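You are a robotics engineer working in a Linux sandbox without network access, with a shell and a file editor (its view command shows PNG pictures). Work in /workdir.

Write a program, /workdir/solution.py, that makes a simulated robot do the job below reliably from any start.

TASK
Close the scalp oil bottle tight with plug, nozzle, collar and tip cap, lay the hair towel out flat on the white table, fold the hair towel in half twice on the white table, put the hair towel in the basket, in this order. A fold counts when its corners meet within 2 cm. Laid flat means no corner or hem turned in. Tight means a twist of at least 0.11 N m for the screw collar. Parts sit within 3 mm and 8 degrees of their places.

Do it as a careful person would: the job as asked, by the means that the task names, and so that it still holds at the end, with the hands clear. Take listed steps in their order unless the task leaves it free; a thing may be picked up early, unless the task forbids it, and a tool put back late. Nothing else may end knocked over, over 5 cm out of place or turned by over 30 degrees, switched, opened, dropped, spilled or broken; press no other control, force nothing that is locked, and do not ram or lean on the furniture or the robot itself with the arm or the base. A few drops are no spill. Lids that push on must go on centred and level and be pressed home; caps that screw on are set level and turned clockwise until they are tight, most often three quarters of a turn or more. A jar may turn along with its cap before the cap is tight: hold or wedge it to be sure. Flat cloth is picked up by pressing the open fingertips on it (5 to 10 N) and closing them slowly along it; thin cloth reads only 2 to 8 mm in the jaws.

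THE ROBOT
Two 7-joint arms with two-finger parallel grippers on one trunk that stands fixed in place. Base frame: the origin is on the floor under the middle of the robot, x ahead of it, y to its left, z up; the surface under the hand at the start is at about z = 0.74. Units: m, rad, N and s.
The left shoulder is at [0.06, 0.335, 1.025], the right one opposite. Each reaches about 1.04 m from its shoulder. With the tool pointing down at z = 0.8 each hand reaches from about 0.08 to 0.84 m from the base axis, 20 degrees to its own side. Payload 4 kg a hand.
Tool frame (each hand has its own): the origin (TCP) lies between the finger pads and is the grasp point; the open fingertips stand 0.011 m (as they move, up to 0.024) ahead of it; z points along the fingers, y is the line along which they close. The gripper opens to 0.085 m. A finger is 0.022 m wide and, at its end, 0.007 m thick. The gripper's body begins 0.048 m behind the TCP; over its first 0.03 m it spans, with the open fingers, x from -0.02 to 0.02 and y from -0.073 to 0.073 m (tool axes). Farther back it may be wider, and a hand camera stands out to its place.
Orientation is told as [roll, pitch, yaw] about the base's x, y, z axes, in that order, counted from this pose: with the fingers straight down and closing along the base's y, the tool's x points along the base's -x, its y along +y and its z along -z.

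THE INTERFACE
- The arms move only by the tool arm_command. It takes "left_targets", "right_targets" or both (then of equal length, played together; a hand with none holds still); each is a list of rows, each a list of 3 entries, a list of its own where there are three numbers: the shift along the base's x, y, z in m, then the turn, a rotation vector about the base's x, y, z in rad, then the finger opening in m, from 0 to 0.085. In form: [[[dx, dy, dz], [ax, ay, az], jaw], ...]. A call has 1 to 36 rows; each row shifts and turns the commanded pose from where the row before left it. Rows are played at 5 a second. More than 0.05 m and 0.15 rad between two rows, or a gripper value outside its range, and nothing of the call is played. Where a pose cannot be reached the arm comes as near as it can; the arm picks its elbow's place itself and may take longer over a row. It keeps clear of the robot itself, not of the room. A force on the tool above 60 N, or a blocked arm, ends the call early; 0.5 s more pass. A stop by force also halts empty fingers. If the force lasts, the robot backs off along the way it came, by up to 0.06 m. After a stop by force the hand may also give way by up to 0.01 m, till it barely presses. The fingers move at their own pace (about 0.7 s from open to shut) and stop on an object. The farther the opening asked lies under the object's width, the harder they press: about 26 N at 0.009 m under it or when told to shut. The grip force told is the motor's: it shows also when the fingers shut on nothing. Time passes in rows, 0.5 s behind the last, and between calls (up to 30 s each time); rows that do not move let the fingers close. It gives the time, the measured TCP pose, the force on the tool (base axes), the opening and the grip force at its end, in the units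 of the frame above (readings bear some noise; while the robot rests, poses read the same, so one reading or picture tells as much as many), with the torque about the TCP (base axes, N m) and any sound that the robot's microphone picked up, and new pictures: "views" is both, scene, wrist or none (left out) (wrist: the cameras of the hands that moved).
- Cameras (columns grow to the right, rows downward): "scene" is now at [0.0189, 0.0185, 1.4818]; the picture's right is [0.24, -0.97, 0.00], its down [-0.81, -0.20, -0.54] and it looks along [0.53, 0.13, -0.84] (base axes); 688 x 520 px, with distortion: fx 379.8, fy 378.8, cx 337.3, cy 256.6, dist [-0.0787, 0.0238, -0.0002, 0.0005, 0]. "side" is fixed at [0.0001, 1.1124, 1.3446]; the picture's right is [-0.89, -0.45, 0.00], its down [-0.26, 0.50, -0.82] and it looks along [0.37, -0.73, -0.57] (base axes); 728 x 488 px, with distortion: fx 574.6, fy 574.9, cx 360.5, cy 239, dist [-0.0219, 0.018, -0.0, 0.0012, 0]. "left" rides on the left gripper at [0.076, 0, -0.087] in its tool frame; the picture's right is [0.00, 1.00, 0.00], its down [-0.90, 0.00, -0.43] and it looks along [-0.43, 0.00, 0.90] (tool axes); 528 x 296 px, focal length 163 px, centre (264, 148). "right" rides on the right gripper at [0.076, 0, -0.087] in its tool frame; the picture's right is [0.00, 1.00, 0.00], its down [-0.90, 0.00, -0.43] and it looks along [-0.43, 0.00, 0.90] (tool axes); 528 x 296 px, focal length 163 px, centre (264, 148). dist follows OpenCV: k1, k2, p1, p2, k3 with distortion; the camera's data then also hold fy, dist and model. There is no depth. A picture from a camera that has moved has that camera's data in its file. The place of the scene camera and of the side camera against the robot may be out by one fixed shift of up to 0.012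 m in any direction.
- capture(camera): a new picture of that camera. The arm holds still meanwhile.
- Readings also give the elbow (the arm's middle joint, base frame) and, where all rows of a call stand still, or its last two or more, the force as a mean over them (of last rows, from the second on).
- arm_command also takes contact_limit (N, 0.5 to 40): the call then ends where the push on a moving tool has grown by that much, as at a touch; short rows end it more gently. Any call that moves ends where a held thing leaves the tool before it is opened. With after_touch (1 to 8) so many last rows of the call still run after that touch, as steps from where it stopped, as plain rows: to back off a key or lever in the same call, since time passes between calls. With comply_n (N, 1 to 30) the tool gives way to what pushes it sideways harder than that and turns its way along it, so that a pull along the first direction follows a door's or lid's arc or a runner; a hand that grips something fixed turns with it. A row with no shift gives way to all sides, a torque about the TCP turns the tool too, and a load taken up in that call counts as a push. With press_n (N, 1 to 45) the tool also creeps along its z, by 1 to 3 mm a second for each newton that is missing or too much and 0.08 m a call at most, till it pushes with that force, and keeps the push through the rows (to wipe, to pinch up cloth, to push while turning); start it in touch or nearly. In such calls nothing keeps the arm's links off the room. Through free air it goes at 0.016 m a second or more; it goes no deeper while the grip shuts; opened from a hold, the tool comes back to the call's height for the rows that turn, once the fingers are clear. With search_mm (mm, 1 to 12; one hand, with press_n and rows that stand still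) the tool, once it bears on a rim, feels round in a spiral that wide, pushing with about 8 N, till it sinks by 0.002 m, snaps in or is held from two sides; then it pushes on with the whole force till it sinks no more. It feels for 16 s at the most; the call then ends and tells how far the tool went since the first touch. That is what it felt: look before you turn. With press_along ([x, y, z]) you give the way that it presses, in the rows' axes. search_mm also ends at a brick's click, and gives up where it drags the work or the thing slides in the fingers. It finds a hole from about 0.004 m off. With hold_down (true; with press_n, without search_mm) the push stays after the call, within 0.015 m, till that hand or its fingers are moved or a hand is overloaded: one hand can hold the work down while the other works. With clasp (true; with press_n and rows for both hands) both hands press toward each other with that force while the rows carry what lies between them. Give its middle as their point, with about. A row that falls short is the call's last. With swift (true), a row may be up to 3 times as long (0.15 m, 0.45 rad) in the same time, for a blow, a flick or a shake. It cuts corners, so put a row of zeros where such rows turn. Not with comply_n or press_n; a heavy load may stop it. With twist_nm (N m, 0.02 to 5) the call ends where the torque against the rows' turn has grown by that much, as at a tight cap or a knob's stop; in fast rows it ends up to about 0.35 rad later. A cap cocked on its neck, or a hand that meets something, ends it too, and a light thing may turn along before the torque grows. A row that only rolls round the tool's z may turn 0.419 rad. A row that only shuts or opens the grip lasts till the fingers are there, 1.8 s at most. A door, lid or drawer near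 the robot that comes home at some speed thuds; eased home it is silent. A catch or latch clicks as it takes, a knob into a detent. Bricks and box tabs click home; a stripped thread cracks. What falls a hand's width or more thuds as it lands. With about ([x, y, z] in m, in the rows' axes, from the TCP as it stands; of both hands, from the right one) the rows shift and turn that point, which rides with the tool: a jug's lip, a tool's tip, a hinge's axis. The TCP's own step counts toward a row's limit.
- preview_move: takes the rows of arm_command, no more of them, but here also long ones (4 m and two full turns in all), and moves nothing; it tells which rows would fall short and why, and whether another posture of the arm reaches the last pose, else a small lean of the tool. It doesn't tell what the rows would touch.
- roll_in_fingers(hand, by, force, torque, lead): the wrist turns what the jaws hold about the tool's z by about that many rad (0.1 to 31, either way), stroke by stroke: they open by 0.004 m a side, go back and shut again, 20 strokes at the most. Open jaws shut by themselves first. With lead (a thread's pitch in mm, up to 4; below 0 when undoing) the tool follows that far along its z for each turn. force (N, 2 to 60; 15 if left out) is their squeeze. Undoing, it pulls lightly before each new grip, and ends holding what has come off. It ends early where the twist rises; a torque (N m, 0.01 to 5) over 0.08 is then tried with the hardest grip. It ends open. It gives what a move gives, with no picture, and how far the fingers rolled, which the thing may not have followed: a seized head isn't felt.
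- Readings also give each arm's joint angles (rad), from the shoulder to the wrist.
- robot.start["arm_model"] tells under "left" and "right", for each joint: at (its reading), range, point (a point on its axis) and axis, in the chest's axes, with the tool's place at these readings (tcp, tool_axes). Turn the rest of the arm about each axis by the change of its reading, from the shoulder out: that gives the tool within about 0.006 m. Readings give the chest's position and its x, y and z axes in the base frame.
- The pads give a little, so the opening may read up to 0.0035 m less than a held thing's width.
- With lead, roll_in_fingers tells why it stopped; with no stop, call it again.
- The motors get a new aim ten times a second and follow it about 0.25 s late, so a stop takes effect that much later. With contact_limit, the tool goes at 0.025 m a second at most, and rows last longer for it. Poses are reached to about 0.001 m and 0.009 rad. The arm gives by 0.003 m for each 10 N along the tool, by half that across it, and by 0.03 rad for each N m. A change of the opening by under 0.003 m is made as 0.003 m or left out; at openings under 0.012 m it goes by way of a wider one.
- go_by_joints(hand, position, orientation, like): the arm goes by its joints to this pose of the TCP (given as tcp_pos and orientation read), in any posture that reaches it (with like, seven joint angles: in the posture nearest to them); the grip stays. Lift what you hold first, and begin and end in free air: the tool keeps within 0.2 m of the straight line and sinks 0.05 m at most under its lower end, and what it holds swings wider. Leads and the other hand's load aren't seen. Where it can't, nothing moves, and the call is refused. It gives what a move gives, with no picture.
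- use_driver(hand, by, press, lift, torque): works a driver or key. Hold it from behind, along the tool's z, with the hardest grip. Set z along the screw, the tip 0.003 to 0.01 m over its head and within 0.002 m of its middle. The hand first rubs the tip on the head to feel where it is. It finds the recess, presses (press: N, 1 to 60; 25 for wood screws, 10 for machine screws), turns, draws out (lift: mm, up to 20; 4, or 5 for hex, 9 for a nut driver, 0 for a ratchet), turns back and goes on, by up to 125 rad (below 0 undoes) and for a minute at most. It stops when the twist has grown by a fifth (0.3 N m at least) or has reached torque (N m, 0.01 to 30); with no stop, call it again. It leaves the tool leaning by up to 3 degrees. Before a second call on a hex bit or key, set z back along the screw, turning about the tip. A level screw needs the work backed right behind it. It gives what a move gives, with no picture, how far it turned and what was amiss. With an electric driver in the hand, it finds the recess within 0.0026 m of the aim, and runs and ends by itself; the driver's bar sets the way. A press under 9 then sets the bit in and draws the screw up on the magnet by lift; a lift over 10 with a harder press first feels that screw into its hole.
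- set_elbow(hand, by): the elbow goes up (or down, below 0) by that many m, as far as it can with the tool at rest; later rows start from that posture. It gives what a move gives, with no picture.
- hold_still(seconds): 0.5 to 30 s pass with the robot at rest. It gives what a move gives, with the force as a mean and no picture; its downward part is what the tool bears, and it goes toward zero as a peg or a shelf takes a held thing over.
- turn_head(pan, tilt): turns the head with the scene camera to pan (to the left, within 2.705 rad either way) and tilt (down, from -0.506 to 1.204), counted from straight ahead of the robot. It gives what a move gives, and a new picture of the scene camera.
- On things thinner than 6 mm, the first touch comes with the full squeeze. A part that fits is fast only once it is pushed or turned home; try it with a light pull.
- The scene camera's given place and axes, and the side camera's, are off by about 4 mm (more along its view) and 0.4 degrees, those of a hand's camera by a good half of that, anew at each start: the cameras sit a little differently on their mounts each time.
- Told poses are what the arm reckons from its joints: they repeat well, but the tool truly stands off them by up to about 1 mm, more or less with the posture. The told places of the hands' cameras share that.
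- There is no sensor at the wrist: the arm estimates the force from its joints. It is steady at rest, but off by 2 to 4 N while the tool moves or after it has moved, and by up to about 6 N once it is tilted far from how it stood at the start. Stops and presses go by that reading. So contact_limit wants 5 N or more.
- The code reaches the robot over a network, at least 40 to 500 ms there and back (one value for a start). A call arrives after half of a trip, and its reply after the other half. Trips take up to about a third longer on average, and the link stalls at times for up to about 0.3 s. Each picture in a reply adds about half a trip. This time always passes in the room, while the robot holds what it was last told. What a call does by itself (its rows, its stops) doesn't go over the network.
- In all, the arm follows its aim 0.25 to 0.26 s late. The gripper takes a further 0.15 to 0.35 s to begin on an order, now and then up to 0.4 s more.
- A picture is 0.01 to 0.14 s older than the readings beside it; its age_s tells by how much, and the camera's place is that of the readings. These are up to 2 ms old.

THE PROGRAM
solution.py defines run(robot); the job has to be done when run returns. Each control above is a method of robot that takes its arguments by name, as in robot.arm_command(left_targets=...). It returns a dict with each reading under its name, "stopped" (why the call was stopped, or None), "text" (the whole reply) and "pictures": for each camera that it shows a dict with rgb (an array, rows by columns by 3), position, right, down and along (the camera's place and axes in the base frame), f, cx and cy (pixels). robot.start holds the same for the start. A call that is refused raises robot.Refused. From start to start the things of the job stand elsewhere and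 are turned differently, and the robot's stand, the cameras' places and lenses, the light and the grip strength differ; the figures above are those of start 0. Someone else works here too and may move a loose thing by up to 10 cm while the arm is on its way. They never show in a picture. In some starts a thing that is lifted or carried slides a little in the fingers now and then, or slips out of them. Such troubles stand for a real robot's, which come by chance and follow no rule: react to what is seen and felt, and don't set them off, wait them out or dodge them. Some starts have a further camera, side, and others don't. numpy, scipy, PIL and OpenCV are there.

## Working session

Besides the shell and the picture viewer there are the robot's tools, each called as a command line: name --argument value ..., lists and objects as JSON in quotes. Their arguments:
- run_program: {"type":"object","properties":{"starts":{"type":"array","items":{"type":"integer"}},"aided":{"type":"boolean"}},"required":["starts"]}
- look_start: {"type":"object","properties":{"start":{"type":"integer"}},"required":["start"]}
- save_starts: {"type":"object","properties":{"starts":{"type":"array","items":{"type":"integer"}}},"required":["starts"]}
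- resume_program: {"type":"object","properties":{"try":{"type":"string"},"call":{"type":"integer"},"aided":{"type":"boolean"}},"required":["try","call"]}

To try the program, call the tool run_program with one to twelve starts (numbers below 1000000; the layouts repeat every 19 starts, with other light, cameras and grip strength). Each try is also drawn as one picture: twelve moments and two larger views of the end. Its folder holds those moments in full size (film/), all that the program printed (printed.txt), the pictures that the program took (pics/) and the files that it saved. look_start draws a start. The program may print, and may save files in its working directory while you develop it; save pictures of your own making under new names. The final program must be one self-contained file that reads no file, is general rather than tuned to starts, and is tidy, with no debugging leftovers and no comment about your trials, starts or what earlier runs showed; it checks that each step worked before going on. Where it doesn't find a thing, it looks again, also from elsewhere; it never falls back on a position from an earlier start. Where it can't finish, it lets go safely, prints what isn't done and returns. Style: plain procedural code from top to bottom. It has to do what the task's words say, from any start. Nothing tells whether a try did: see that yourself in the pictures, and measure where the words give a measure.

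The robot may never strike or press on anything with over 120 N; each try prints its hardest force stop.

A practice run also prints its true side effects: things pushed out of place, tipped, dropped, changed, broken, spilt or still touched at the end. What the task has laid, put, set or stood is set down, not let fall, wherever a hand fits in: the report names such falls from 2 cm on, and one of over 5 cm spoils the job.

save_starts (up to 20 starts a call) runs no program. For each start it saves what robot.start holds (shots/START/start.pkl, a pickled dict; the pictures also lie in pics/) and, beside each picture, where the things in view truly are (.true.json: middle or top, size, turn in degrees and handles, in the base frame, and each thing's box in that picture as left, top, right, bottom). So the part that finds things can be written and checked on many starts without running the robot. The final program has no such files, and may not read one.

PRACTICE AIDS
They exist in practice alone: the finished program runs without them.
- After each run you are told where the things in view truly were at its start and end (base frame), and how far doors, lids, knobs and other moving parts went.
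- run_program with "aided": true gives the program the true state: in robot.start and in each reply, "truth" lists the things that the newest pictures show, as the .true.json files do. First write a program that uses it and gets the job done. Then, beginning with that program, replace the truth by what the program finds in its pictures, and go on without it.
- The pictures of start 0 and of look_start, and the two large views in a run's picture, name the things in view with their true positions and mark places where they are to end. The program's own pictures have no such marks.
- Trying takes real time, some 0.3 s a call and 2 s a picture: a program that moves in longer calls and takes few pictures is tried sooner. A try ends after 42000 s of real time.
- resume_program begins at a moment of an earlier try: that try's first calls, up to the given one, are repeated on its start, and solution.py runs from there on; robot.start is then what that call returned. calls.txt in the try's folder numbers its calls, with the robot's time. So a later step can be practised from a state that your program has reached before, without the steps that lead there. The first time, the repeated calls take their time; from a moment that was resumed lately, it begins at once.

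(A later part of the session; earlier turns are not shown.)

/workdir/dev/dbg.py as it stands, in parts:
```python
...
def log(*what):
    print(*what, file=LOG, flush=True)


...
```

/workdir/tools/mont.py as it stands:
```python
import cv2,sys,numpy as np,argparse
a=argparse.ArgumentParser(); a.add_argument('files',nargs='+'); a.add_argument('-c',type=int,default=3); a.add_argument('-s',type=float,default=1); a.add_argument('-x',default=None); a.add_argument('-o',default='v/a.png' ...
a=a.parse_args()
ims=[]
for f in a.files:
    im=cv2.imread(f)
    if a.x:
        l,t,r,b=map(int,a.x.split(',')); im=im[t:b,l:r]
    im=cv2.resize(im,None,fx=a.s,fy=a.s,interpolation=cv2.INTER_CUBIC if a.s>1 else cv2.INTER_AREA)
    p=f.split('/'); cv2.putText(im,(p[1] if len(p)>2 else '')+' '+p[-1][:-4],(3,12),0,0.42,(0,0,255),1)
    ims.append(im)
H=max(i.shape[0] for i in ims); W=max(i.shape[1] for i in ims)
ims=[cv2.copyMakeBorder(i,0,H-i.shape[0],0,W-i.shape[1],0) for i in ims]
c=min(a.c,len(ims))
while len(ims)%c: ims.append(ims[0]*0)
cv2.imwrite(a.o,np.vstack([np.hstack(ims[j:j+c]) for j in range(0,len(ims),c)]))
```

```bash
cd /workdir; for s in 6 3 2; do grep -A14 "^FLAT" runs/035_start$s/log.txt | cut -c1-250; ls runs/035_start$s/pics | grep png | tail -24 | tr '\n' ' '; echo; done
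```

```text
FLAT 166.1
   closer left [331. 286.] [-0.  4.]
   closer right [331.7 -10.5] [-1. -0.]
pinched t 176.3 r 1895 l [0.344, 0.258, 0.768, -1.562, 0.005, -0.009] F [0.9, 0.0, 7.7] w 0.0035 39.0
pinched t 176.3 r 1895 r [0.344, 0.018, 0.767, -1.569, 0.004, -0.005] F [1.6, 1.3, 8.0] w 0.0039 38.8
carry [([0.339, 0.259, 0.792, -1.566, -0.003, -0.0], 0.0035, [-0.2, -2.5, 0.8]), ([0.34, 0.015, 0.791, -1.567, 0.005, 0.005], 0.0039, [-0.3, 3.7, 0.1])]
carry [([0.281, 0.255, 1.204, -1.566, -0.009, -0.014], 0.0035, [-0.7, -5.3, 0.4]), ([0.279, 0.009, 1.203, -1.571, 0.033, -0.023], 0.0039, [1.2, 6.5, 0.2])]
   hang 183.6 [[277, -11, 1178], [279, 274, 1181], [281, 264, 745], [272, -24, 758]] 0.04 box [[282, 289], [272, -24], [282, -15], [282, 289]] top 1.194
carry [([0.549, 0.253, 0.916, -1.564, 0.0, -0.003], 0.0035, [-0.7, -3.5, -0.4]), ([0.548, 0.01, 0.915, -1.578, -0.005, 0.003], 0.0039, [0.4, 4.4, 1.0])]
   carried 193.0 [[546, -10, 892], [547, 273, 893], [324, 259, 743], [349, -35, 748]] 0.6 box [[324, 259], [349, -35], [608, -18], [598, 278]] top 0.907
   targets [array([365. , 264.5]), array([343. , -35.5])]
AIM [0.384  0.1225] -0.125
carry [([0.4, 0.244, 0.785, -1.695, 0.001, 0.005], 0.0031, [0.0, -3.5, 2.6]), ([0.37, 0.002, 0.786, -1.698, 0.001, -0.002], 0.0039, [0.7, 4.6, 1.5])]
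   carried 197.8 [[365, -18, 762], [400, 264, 762], [324, 259, 743], [345, -34, 748]] 0.51 box [[324, 259], [345, -34], [559, -28], [552, 270]] top 0.778
   look 6 204.6 [[335, -9, 746], [374, 269, 745], [325, 261, 743], [345, -34, 748]] 0.51 box [[325, 261], [345, -34], [559, -28], [553, 270]] top 0.764
069_left.png 069_right.png 076_scene.png 077_left.png 077_right.png 078_left.png 078_right.png 079_left.png 079_right.png 083_left.png 083_right.png 084_left.png 084_right.png 089_left.png 089_right.png 091_left.png 091_right.png 095_left.png 095_right.png 098_right.png 104_scene.png 105_right.png 108_right.png 108_scene.png 
FLAT 202.3
   closer left [331.4 221.3] [-2.9  6. ]
   closer right [328.1 -74. ] [-2.5  2.5]
pinched t 212.5 r 2382 l [0.342, 0.193, 0.767, -1.583, -0.0, -0.01] F [-0.2, -0.7, 6.7] w 0.0059 17.0
pinched t 212.5 r 2382 r [0.341, -0.046, 0.767, -1.588, 0.002, -0.007] F [1.6, -1.5, 8.1] w 0.0049 24.5
carry [([0.339, 0.196, 0.792, -1.581, -0.003, 0.007], 0.0057, [-1.6, -0.2, -1.2]), ([0.336, -0.049, 0.791, -1.587, 0.0, 0.005], 0.0049, [1.4, -0.9, -0.6])]
carry [([0.28, 0.204, 1.204, -1.571, 0.003, 0.003], 0.0057, [0.2, -0.4, -1.5]), ([0.281, -0.04, 1.205, -1.578, 0.018, -0.012], 0.0049, [-0.6, -0.8, -2.1])]
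   hang 220.8 [[279, -63, 1181], [276, 222, 1196], [310, 233, 761], [266, -58, 760]] 0.08 box [[266, -58], [283, -65], [310, 233], [286, 231]] top 1.2
carry [([0.549, 0.204, 0.915, -1.571, -0.002, -0.005], 0.0057, [-0.3, 0.9, -1.3]), ([0.549, -0.039, 0.915, -1.571, -0.002, 0.002], 0.0049, [0.6, -0.3, -0.6])]
   carried 230.7 [[546, -62, 891], [544, 222, 908], [364, 237, 743], [355, -58, 747]] 0.56 box [[364, 237], [355, -58], [603, -66], [608, 232]] top 0.912
   targets [array([360.5, 235. ]), array([350.5, -60.5])]
AIM [0.3855 0.0992] -0.085
carry [([0.395, 0.22, 0.785, -1.66, -0.001, 0.004], 0.0057, [0.4, -0.2, 1.8]), ([0.376, -0.022, 0.785, -1.658, -0.0, -0.004], 0.0043, [0.0, 0.2, -1.4])]
   carried 236.3 [[371, -44, 762], [392, 238, 778], [361, 237, 743], [354, -58, 746]] 0.51 box [[354, -58], [562, -65], [585, 232], [361, 237]] top 0.783
   look 7 242.6 [[337, -40, 743], [361, 245, 757], [361, 237, 743], [354, -58, 745]] 0.52 box [[354, -58], [562, -65], [585, 232], [361, 245]] top 0.761
082_left.png 082_right.png 089_scene.png 090_left.png 090_right.png 091_left.png 091_right.png 092_left.png 092_right.png 096_left.png 096_right.png 097_left.png 097_right.png 102_left.png 102_right.png 103_left.png 103_right.png 108_left.png 108_right.png 110_right.png 116_scene.png 117_right.png 120_right.png 120_scene.png 
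FLAT 172.9
   closer left [279.7 335.2] [-2.2  7.1]
   closer right [265.8  43.2] [-3.3  4.2]
pinched t 185.6 r 2132 l [0.29, 0.307, 0.768, -1.61, 0.259, -0.02] F [0.9, -2.4, 7.7] w 0.0044 35.1
pinched t 185.6 r 2132 r [0.279, 0.07, 0.767, -1.616, 0.009, -0.007] F [2.1, 2.9, 7.9] w 0.0044 36.8
carry [([0.287, 0.31, 0.793, -1.618, 0.007, 0.044], 0.0044, [-1.4, -2.3, -1.3]), ([0.275, 0.067, 0.791, -1.616, -0.011, 0.004], 0.0044, [1.7, 3.0, -0.4])]
carry [([0.231, 0.302, 1.203, -1.566, -0.014, -0.073], 0.0044, [0.4, -2.7, -1.8]), ([0.23, 0.062, 1.205, -1.573, 0.059, -0.024], 0.0044, [1.0, 3.1, -1.0])]
   hang 193.2 [[228, 37, 1180], [229, 321, 1174], [260, 320, 759], [220, 40, 759]] 0.07 box [[220, 40], [234, 36], [260, 320], [233, 327]] top 1.199
carry [([0.499, 0.302, 0.915, -1.566, -0.002, -0.01], 0.0044, [-1.3, -1.6, -1.3]), ([0.498, 0.062, 0.915, -1.571, -0.002, 0.0], 0.0044, [1.8, 2.7, -1.0])]
   carried 202.8 [[496, 36, 891], [494, 322, 887], [298, 327, 743], [305, 33, 748]] 0.59 box [[298, 327], [305, 33], [564, 32], [558, 331]] top 0.91
   targets [array([294. , 326.5]), array([301.5,  32. ])]
AIM [0.3277 0.1873] -0.006
carry [([0.329, 0.307, 0.785, -1.567, 0.002, 0.005], 0.0044, [-0.5, -1.7, -0.8]), ([0.327, 0.066, 0.784, -1.574, -0.002, 0.0], 0.0044, [0.6, 3.2, 0.6])]
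   carried 207.4 [[325, 40, 761], [323, 326, 757], [295, 328, 743], [303, 32, 748]] 0.5 box [[295, 328], [303, 32], [515, 35], [517, 333]] top 0.78
   look 6 213.8 [[302, 41, 749], [294, 330, 749], [295, 328, 743], [303, 32, 744]] 0.51 box [[294, 330], [303, 32], [516, 35], [518, 333]] top 0.763
069_left.png 069_right.png 075_scene.png 076_left.png 076_right.png 077_left.png 077_right.png 078_left.png 078_right.png 082_left.png 082_right.png 083_left.png 083_right.png 088_left.png 088_right.png 090_left.png 090_right.png 094_left.png 094_right.png 097_right.png 103_scene.png 104_right.png 107_right.png 107_scene.png 
```

```bash
cd /workdir; cat > tools/t19.py <<'E'
import glob,re,ast,sys,numpy as np
for d in sorted(glob.glob('runs/033_*')+glob.glob('runs/035_*')):
    L=open(d+'/log.txt').read().split('\n')
    try: i=[k for k,l in enumerate(L) if l.startswith('FLAT')][0]; j=[k for k,l in enumerate(L) if l.startswith('FOLD1')][0]
    except IndexError: continue
    S=L[i:j]
    try:
        flat=np.array(ast.literal_eval(re.search(r'\[\[.*?\]\]',[l for l in L[:i] if 'look' in l][-1]).group(0)))
        pin=[(ast.literal_eval(re.search(r'\[.*?\]',l).group(0)),float(re.search(r' w (\S+)',l).group(1))) for l in S if l.startswith('pinched')]
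        car=[ast.literal_eval(l[l.index('[(['):]) for l in S if l.startswith('carry')]
        cs=[np.array(ast.literal_eval(re.search(r'\[\[.*?\]\]',l).group(0))) for l in S if re.match(r'\s+(hang|carried|look)',l)]
    except Exception as e: print(d,e); continue
    out=[]
    for h in (0,1):
        P=np.array(pin[h][0][:2])*1000; k=np.argmin(np.linalg.norm(flat[:,:2]-P,axis=1))
        land=np.array(car[-1][h][0][:3])*1000
        t=np.argmin([np.linalg.norm(cs[-1][m,:2]-cs[-1][k,:2])+1e3*(m==k) for m in range(4)])
        out.append('%s k%d dep %2d in %3d w %.1f hangdz %3d flap %3d side %3d z %d | off %s'%('LR'[h],k,P[0]-flat[k,0],P[1]-flat[k,1],pin[h][1]*1000,cs[-3][k,2]-car[-2][h][0][2]*1000,land[0]-cs[-1][k,0],cs[-1][k,1]-land[1],cs[-1][k,2],(cs[-1][k,:2]-cs[-1][t,:2]).tolist()))
    print(d[5:].ljust(11),*[o.ljust(75) for o in out])
E
python3 tools/t19.py
```

```text
033_start0  L k1 dep 12 in -30 w 5.2 hangdz -24 flap  35 side  27 z 748 | off [-3, 0]   R k0 dep 14 in  26 w 4.8 hangdz -23 flap  26 side -23 z 750 | off [5, 6]   
033_start1  L k1 dep 13 in -30 w 6.4 hangdz -25 flap  36 side  26 z 748 | off [-1, 5]   R k0 dep 14 in  25 w 4.5 hangdz -24 flap  26 side -21 z 750 | off [7, 10]  
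033_start10 L k1 dep 14 in -27 w 4.8 hangdz -22 flap  36 side  26 z 748 | off [-4, 3]   R k0 dep 15 in  26 w 4.3 hangdz -23 flap  21 side -24 z 749 | off [10, 6]  
033_start14 L k1 dep  9 in -27 w 4.4 hangdz -24 flap  34 side  27 z 748 | off [-2, 7]   R k0 dep 14 in  25 w 4.1 hangdz -25 flap  17 side -23 z 749 | off [12, 11] 
033_start17 L k1 dep  8 in -27 w 4.9 hangdz -23 flap  34 side  26 z 748 | off [-1, 6]   R k0 dep 13 in  26 w 4.3 hangdz -24 flap  19 side -24 z 750 | off [13, 9]  
033_start2  L k1 dep 12 in -28 w 6.0 hangdz -28 flap  36 side  22 z 748 | off [-5, -1]  R k0 dep 13 in  27 w 4.4 hangdz -25 flap  14 side -24 z 749 | off [17, 4]  
033_start3  L k1 dep 12 in -30 w 4.3 hangdz -10 flap  23 side  26 z 752 | off [9, 7]    R k0 dep 14 in  26 w 5.9 hangdz -23 flap  19 side -23 z 749 | off [9, 12]  
033_start4  L k1 dep 12 in -29 w 4.3 hangdz -24 flap  36 side  26 z 748 | off [-4, 0]   R k0 dep 13 in  26 w 4.1 hangdz -24 flap  20 side -23 z 749 | off [13, 6]  
033_start6  L k1 dep 10 in -29 w 5.9 hangdz -14 flap  35 side  26 z 750 | off [-3, 2]   R k0 dep 13 in  25 w 3.9 hangdz -24 flap  19 side -21 z 749 | off [11, 7]  
033_start7  L k1 dep 11 in -30 w 6.0 hangdz -28 flap  36 side  26 z 748 | off [-3, 6]   R k0 dep 14 in  26 w 4.4 hangdz -24 flap  23 side -24 z 749 | off [7, 8]   
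035_start0  L k1 dep 13 in -29 w 5.2 hangdz -20 flap  36 side  28 z 749 | off [-3, 6]   R k0 dep 13 in  26 w 4.8 hangdz -23 flap  20 side -22 z 750 | off [3, 11]  
035_start1  L k1 dep 13 in -29 w 6.7 hangdz -25 flap  36 side  27 z 747 | off [-1, 13]  R k0 dep 14 in  26 w 4.5 hangdz -23 flap  21 side -21 z 749 | off [3, 15]  
035_start10 L k1 dep 12 in -27 w 6.5 hangdz -25 flap  36 side  26 z 748 | off [-3, 8]   R k0 dep 13 in  28 w 4.3 hangdz -26 flap  19 side -24 z 749 | off [5, 10]  
035_start14 L k1 dep 14 in -28 w 4.4 hangdz -22 flap  36 side  25 z 748 | off [-3, 7]   R k0 dep 10 in  24 w 4.4 hangdz -24 flap  20 side -24 z 749 | off [4, 16]  
035_start15 L k1 dep 13 in -24 w 5.2 hangdz -23 flap  36 side  25 z 749 | off [-1, 9]   R k0 dep 15 in  25 w 4.8 hangdz -24 flap  29 side -20 z 749 | off [-4, 12] 
035_start17 L k1 dep  8 in -27 w 5.2 hangdz -21 flap  34 side  27 z 746 | off [2, 12]   R k0 dep 15 in  25 w 4.3 hangdz -24 flap  22 side -22 z 749 | off [1, 13]  
035_start2  L k1 dep 10 in -29 w 4.4 hangdz -28 flap  35 side  23 z 749 | off [-1, 2]   R k0 dep 14 in  25 w 4.4 hangdz -24 flap  25 side -25 z 749 | off [-1, 9]  
035_start3  L k1 dep  8 in -26 w 5.9 hangdz  -7 flap  34 side  25 z 757 | off [0, 8]    R k0 dep 13 in  24 w 4.9 hangdz -24 flap  39 side -18 z 743 | off [-17, 18]
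035_start4  L k1 dep 13 in -29 w 4.3 hangdz   3 flap  35 side  23 z 749 | off [-2, 4]   R k0 dep 13 in  26 w 4.1 hangdz -24 flap  15 side -22 z 750 | off [9, 10]  
035_start5  L k1 dep  9 in -27 w 6.0 hangdz -21 flap  34 side  28 z 748 | off [-2, 10]  R k0 dep 14 in  27 w 4.3 hangdz -24 flap  25 side -22 z 749 | off [1, 16]  
035_start6  L k1 dep 11 in -29 w 3.5 hangdz -23 flap  26 side  25 z 745 | off [49, 8]   R k0 dep 13 in  27 w 3.9 hangdz -23 flap  35 side -11 z 746 | off [-10, 25]
035_start7  L k1 dep 12 in -29 w 4.4 hangdz -24 flap  35 side  29 z 748 | off [0, 11]   R k0 dep 13 in  25 w 4.0 hangdz -23 flap  23 side -21 z 750 | off [1, 13]  
```

```bash
cd /workdir; python3 tools/mont.py runs/035_start2/pics/{076_right,077_right,078_left,082_right}.png runs/035_start6/pics/{077_left,077_right}.png -c 2 -s 1.4
```

```text
(no output)
```

View /workdir/v/a.png

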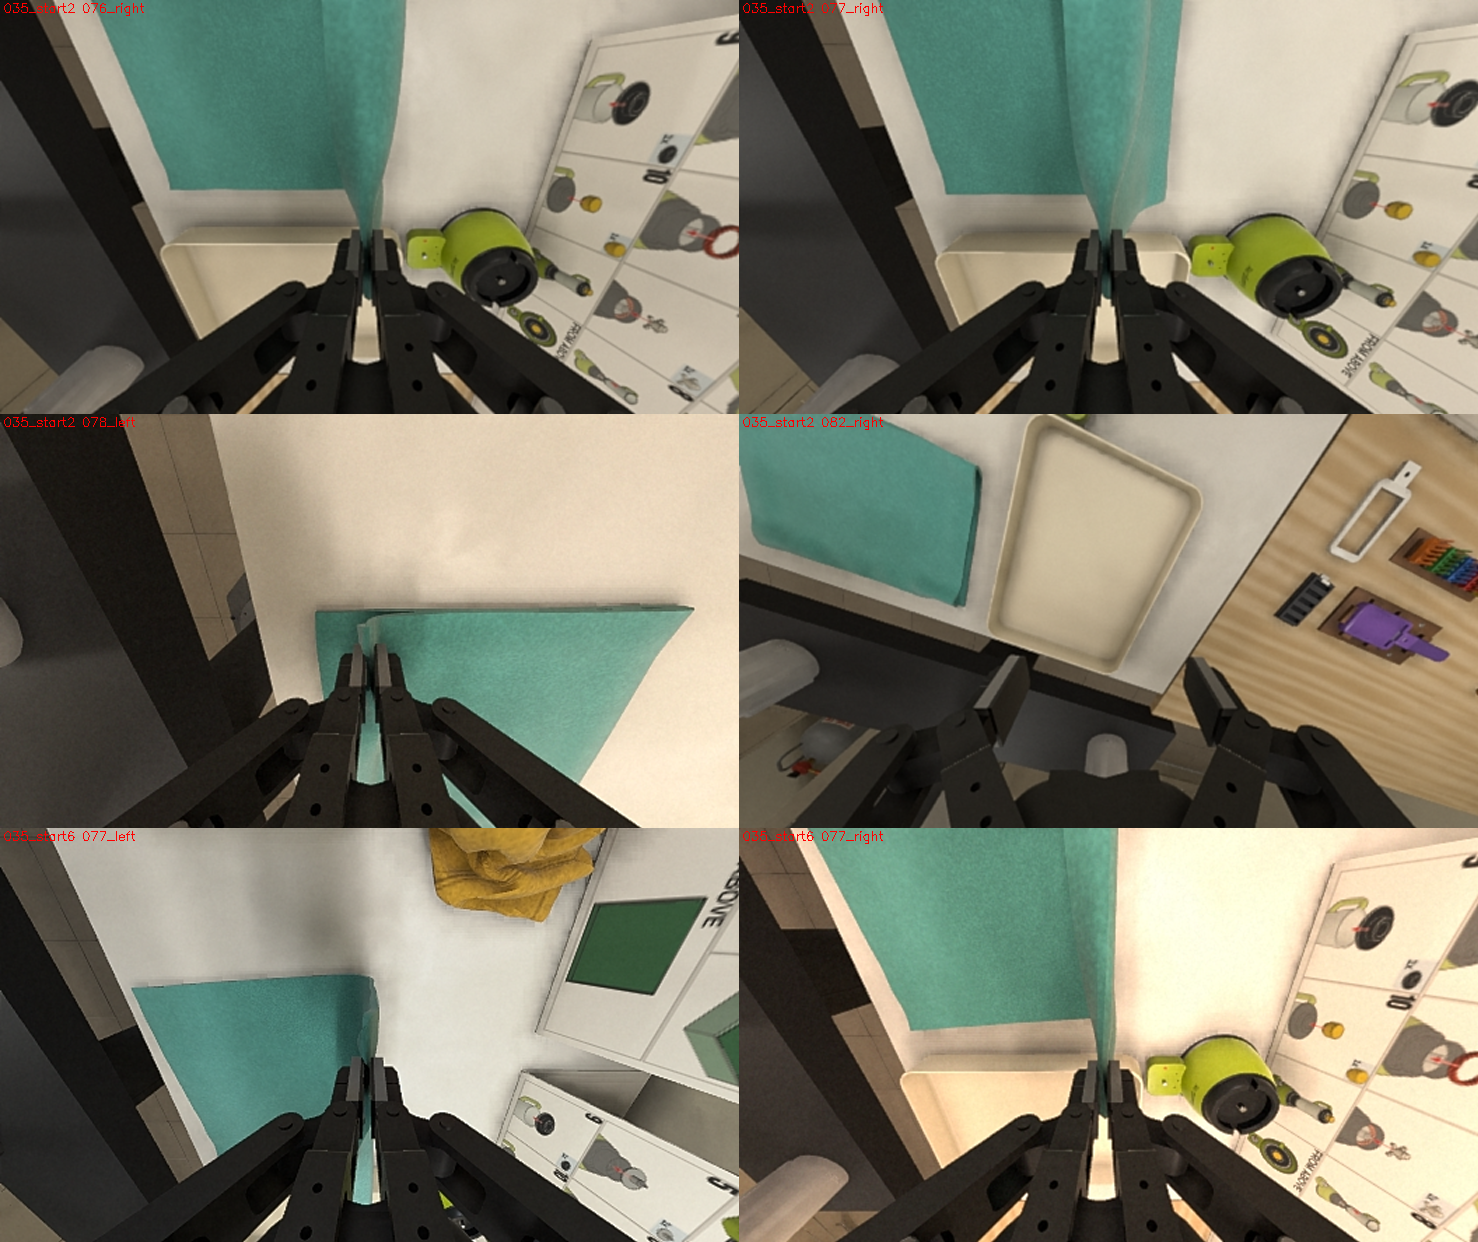

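```bash
cd /workdir; cat > tools/t20.py <<'E'
import glob,re,ast,sys,numpy as np
for d in sorted(sum([glob.glob('runs/%s_*'%r) for r in sys.argv[1:]],[])):
    L=open(d+'/log.txt').read().split('\n'); out=[]
    for tag in ('FOLD1','FOLD2'):
        for i in [k for k,l in enumerate(L) if l.startswith(tag)]:
            q=[l for l in L[:i] if 'quad' in l][-1]; c=np.array(ast.literal_eval(re.search(r'\[\[.*?\]\]',[l for l in L[:i] if ' look' in l][-1]).group(0)))[:,:2]
            Q=np.array(ast.literal_eval(re.search(r'\[\[.*?\]\]',q).group(0))); g=float(re.search(r'\]\] (\S+)',q).group(1))
            D=np.linalg.norm(c[:,None]-c,axis=2)
            m=np.sort(D+1e3*np.eye(4),1)[:,0].max() if tag=='FOLD1' else D.max()
            out.append('%s %s gap %2d true %2d'%(tag,np.linalg.norm(np.roll(Q,-1,0)-Q,axis=1).round().astype(int).tolist(),g*1000,m))
    print(d[5:].ljust(12),' | '.join(out))
E
python3 tools/t20.py 033 035; cat dev/b4.py | head -12; python3 tools/folds.py 035 | cut -c1-250
```

```text
033_start0   FOLD1 [221, 299, 222, 297] gap  6 true  7 | FOLD2 [236, 150, 223, 171] gap  6 true 24
033_start1   FOLD1 [220, 299, 223, 300] gap  4 true 12 | FOLD2 [223, 146, 224, 164] gap  5 true 36
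033_start10  FOLD1 [221, 300, 223, 298] gap  4 true 11 | FOLD2 [231, 152, 223, 169] gap  5 true 26
033_start14  FOLD1 [219, 297, 220, 298] gap  6 true 16 | FOLD2 [230, 149, 219, 173] gap  5 true 33
033_start15  
033_start17  FOLD1 [220, 298, 220, 296] gap  3 true 15
033_start2   FOLD1 [220, 297, 221, 295] gap  6 true 17 | FOLD2 [227, 144, 229, 170] gap  8 true 35
033_start3   FOLD1 [219, 299, 223, 302] gap 10 true 15 | FOLD2 [239, 141, 224, 160] gap 10 true 81
033_start4   FOLD1 [220, 299, 221, 297] gap  4 true 14 | FOLD2 [234, 155, 219, 163] gap  8 true 18
033_start5   
033_start6   FOLD1 [219, 298, 223, 299] gap  4 true 13
033_start7   FOLD1 [217, 299, 221, 297] gap  5 true 10 | FOLD2 [231, 151, 223, 164] gap  4 true 22
035_start0   FOLD1 [219, 300, 225, 300] gap  8 true 11 | FOLD2 [227, 154, 237, 156] gap  9 true 21
035_start1   FOLD1 [222, 299, 225, 304] gap  8 true 15 | FOLD2 [225, 152, 237, 155] gap  8 true 21
035_start10  FOLD1 [219, 301, 226, 300] gap  7 true 11 | FOLD2 [229, 149, 233, 163] gap  8 true 20
035_start14  FOLD1 [217, 298, 222, 298] gap  6 true 16 | FOLD2 [225, 146, 227, 154] gap  4 true 20
035_start15  FOLD1 [221, 297, 224, 302] gap  8 true 12 | FOLD2 [232, 154, 226, 161] gap  8 true 19
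035_start17  FOLD1 [218, 299, 223, 301] gap  6 true 13 | FOLD2 [229, 154, 231, 157] gap 10 true 17
035_start2   FOLD1 [221, 299, 220, 293] gap  7 true  9 | FOLD2 [235, 157, 227, 159] gap  8 true 21
035_start3   FOLD1 [227, 296, 220, 303] gap 12 true 24 | FOLD2 [230, 151, 222, 157] gap  7 true 22
035_start4   FOLD1 [220, 301, 225, 300] gap  8 true 13 | FOLD2 [229, 150, 229, 162] gap  7 true 19
035_start5   FOLD1 [220, 299, 223, 302] gap  7 true 16 | FOLD2 [225, 148, 225, 157] gap  4 true 18
035_start6   FOLD1 [215, 297, 233, 297] gap  8 true 49 | FOLD2 [230, 153, 233, 150] gap 18 true 48
035_start7   FOLD1 [218, 299, 221, 300] gap  7 true 13 | FOLD2 [227, 153, 232, 156] gap 14 true 16

def run(robot):
    begin(robot)
    h = "left"
    p = pose_of(h)
    def st(tag):
        t = truth("scalp oil bottle")
        print(tag, now["clock"], (tcp(h)*1000).round(1).tolist(), t and t["centre"], t and t["tilt"], now["left_width"], now["left_finger_force"], *brief(now))
    move(robot, h, shifted(p, dz=0.014), step=0.025); st("up")
    for k in range(1, 8):
        move(robot, h, shifted(p, dz=0.014, dx=-0.004*k, dy=-0.024 * k), step=0.025); st(k)
0 0.008 0.014 0.046 False T D N? L FLAT@166
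       F1 R[3,11] L[-3,6] | D2 x[-3,-17,-4] y[6,7,-10] =21 | ND x[9,-4,1] y[15,11,-10] =26
1 0.012 0.014 0.05 True T D N? L FLAT@193
       F1 R[3,15] L[-1,13] | D2 x[-2,-15,2] y[12,5,-8] =21 | ND x[-8,-26,-6] y[6,-1,-18] =26
2 0.008 0.021 0.056 True T D N? L FLAT@173
       F1 R[-1,9] L[-1,2] | D2 x[-2,-14,-5] y[3,16,4] =21 | ND x[-3,-12,-9] y[5,15,5] =19
3 0.012 0.021 0.06 False T D N? L N FLAT@202
       F1 R[17,-18] L[0,8] | D2 x[-1,17,-2] y[10,15,19] =22 | ND x[-26,-25,-29] y[24,27,29] =41
4 0.008 0.014 0.046 True T D N? L FLAT@178
       F1 R[9,10] L[-2,4] | D2 x[-2,-9,-1] y[4,15,-3] =19 | ND x[-17,-21,-19] y[18,28,9] =35
5 0.012 0.014 0.05 True T D N? L FLAT@166
       F1 R[1,16] L[-2,10] | D2 x[-2,-8,5] y[10,10,-3] =18 | ND x[-10,-16,-14] y[15,12,-3] =20
6 0.008 0.021 0.056 False T D N? L FLAT@166
       F1 R[10,-25] L[49,8] | D2 x[46,14,0] y[12,4,-3] =48 | ND x[38,-4,-6] y[16,3,1] =46
7 0.012 0.021 0.06 True T D N? L FLAT@169
       F1 R[1,13] L[0,11] | D2 x[-1,-15,0] y[11,5,-2] =16 | ND x[-4,-12,-3] y[11,4,-1] =12
10 0.008 0.014 0.046 True T D N? L FLAT@161
       F1 R[5,10] L[-3,8] | D2 x[-3,-12,-1] y[9,16,0] =20 | ND x[-2,-7,-4] y[10,14,-4] =18
14 0.012 0.014 0.05 False T D N? L N FLAT@213
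       F1 R[4,16] L[-3,7] | D2 x[-3,-10,-3] y[8,7,-12] =20 | ND x[6,-1,0] y[14,12,-8] =22
15 0.008 0.021 0.056 True T D N? D N L T miss N FLAT@291
       F1 R[-4,12] L[-1,9] | D2 x[-1,-10,2] y[9,17,10] =19 | ND x[-1,-10,-6] y[9,14,4] =17
17 0.012 0.021 0.06 True T D N? L FLAT@169
       F1 R[1,13] L[2,12] | D2 x[2,-13,4] y[12,12,11] =17 | ND x[1,-7,2] y[12,12,5] =13
```

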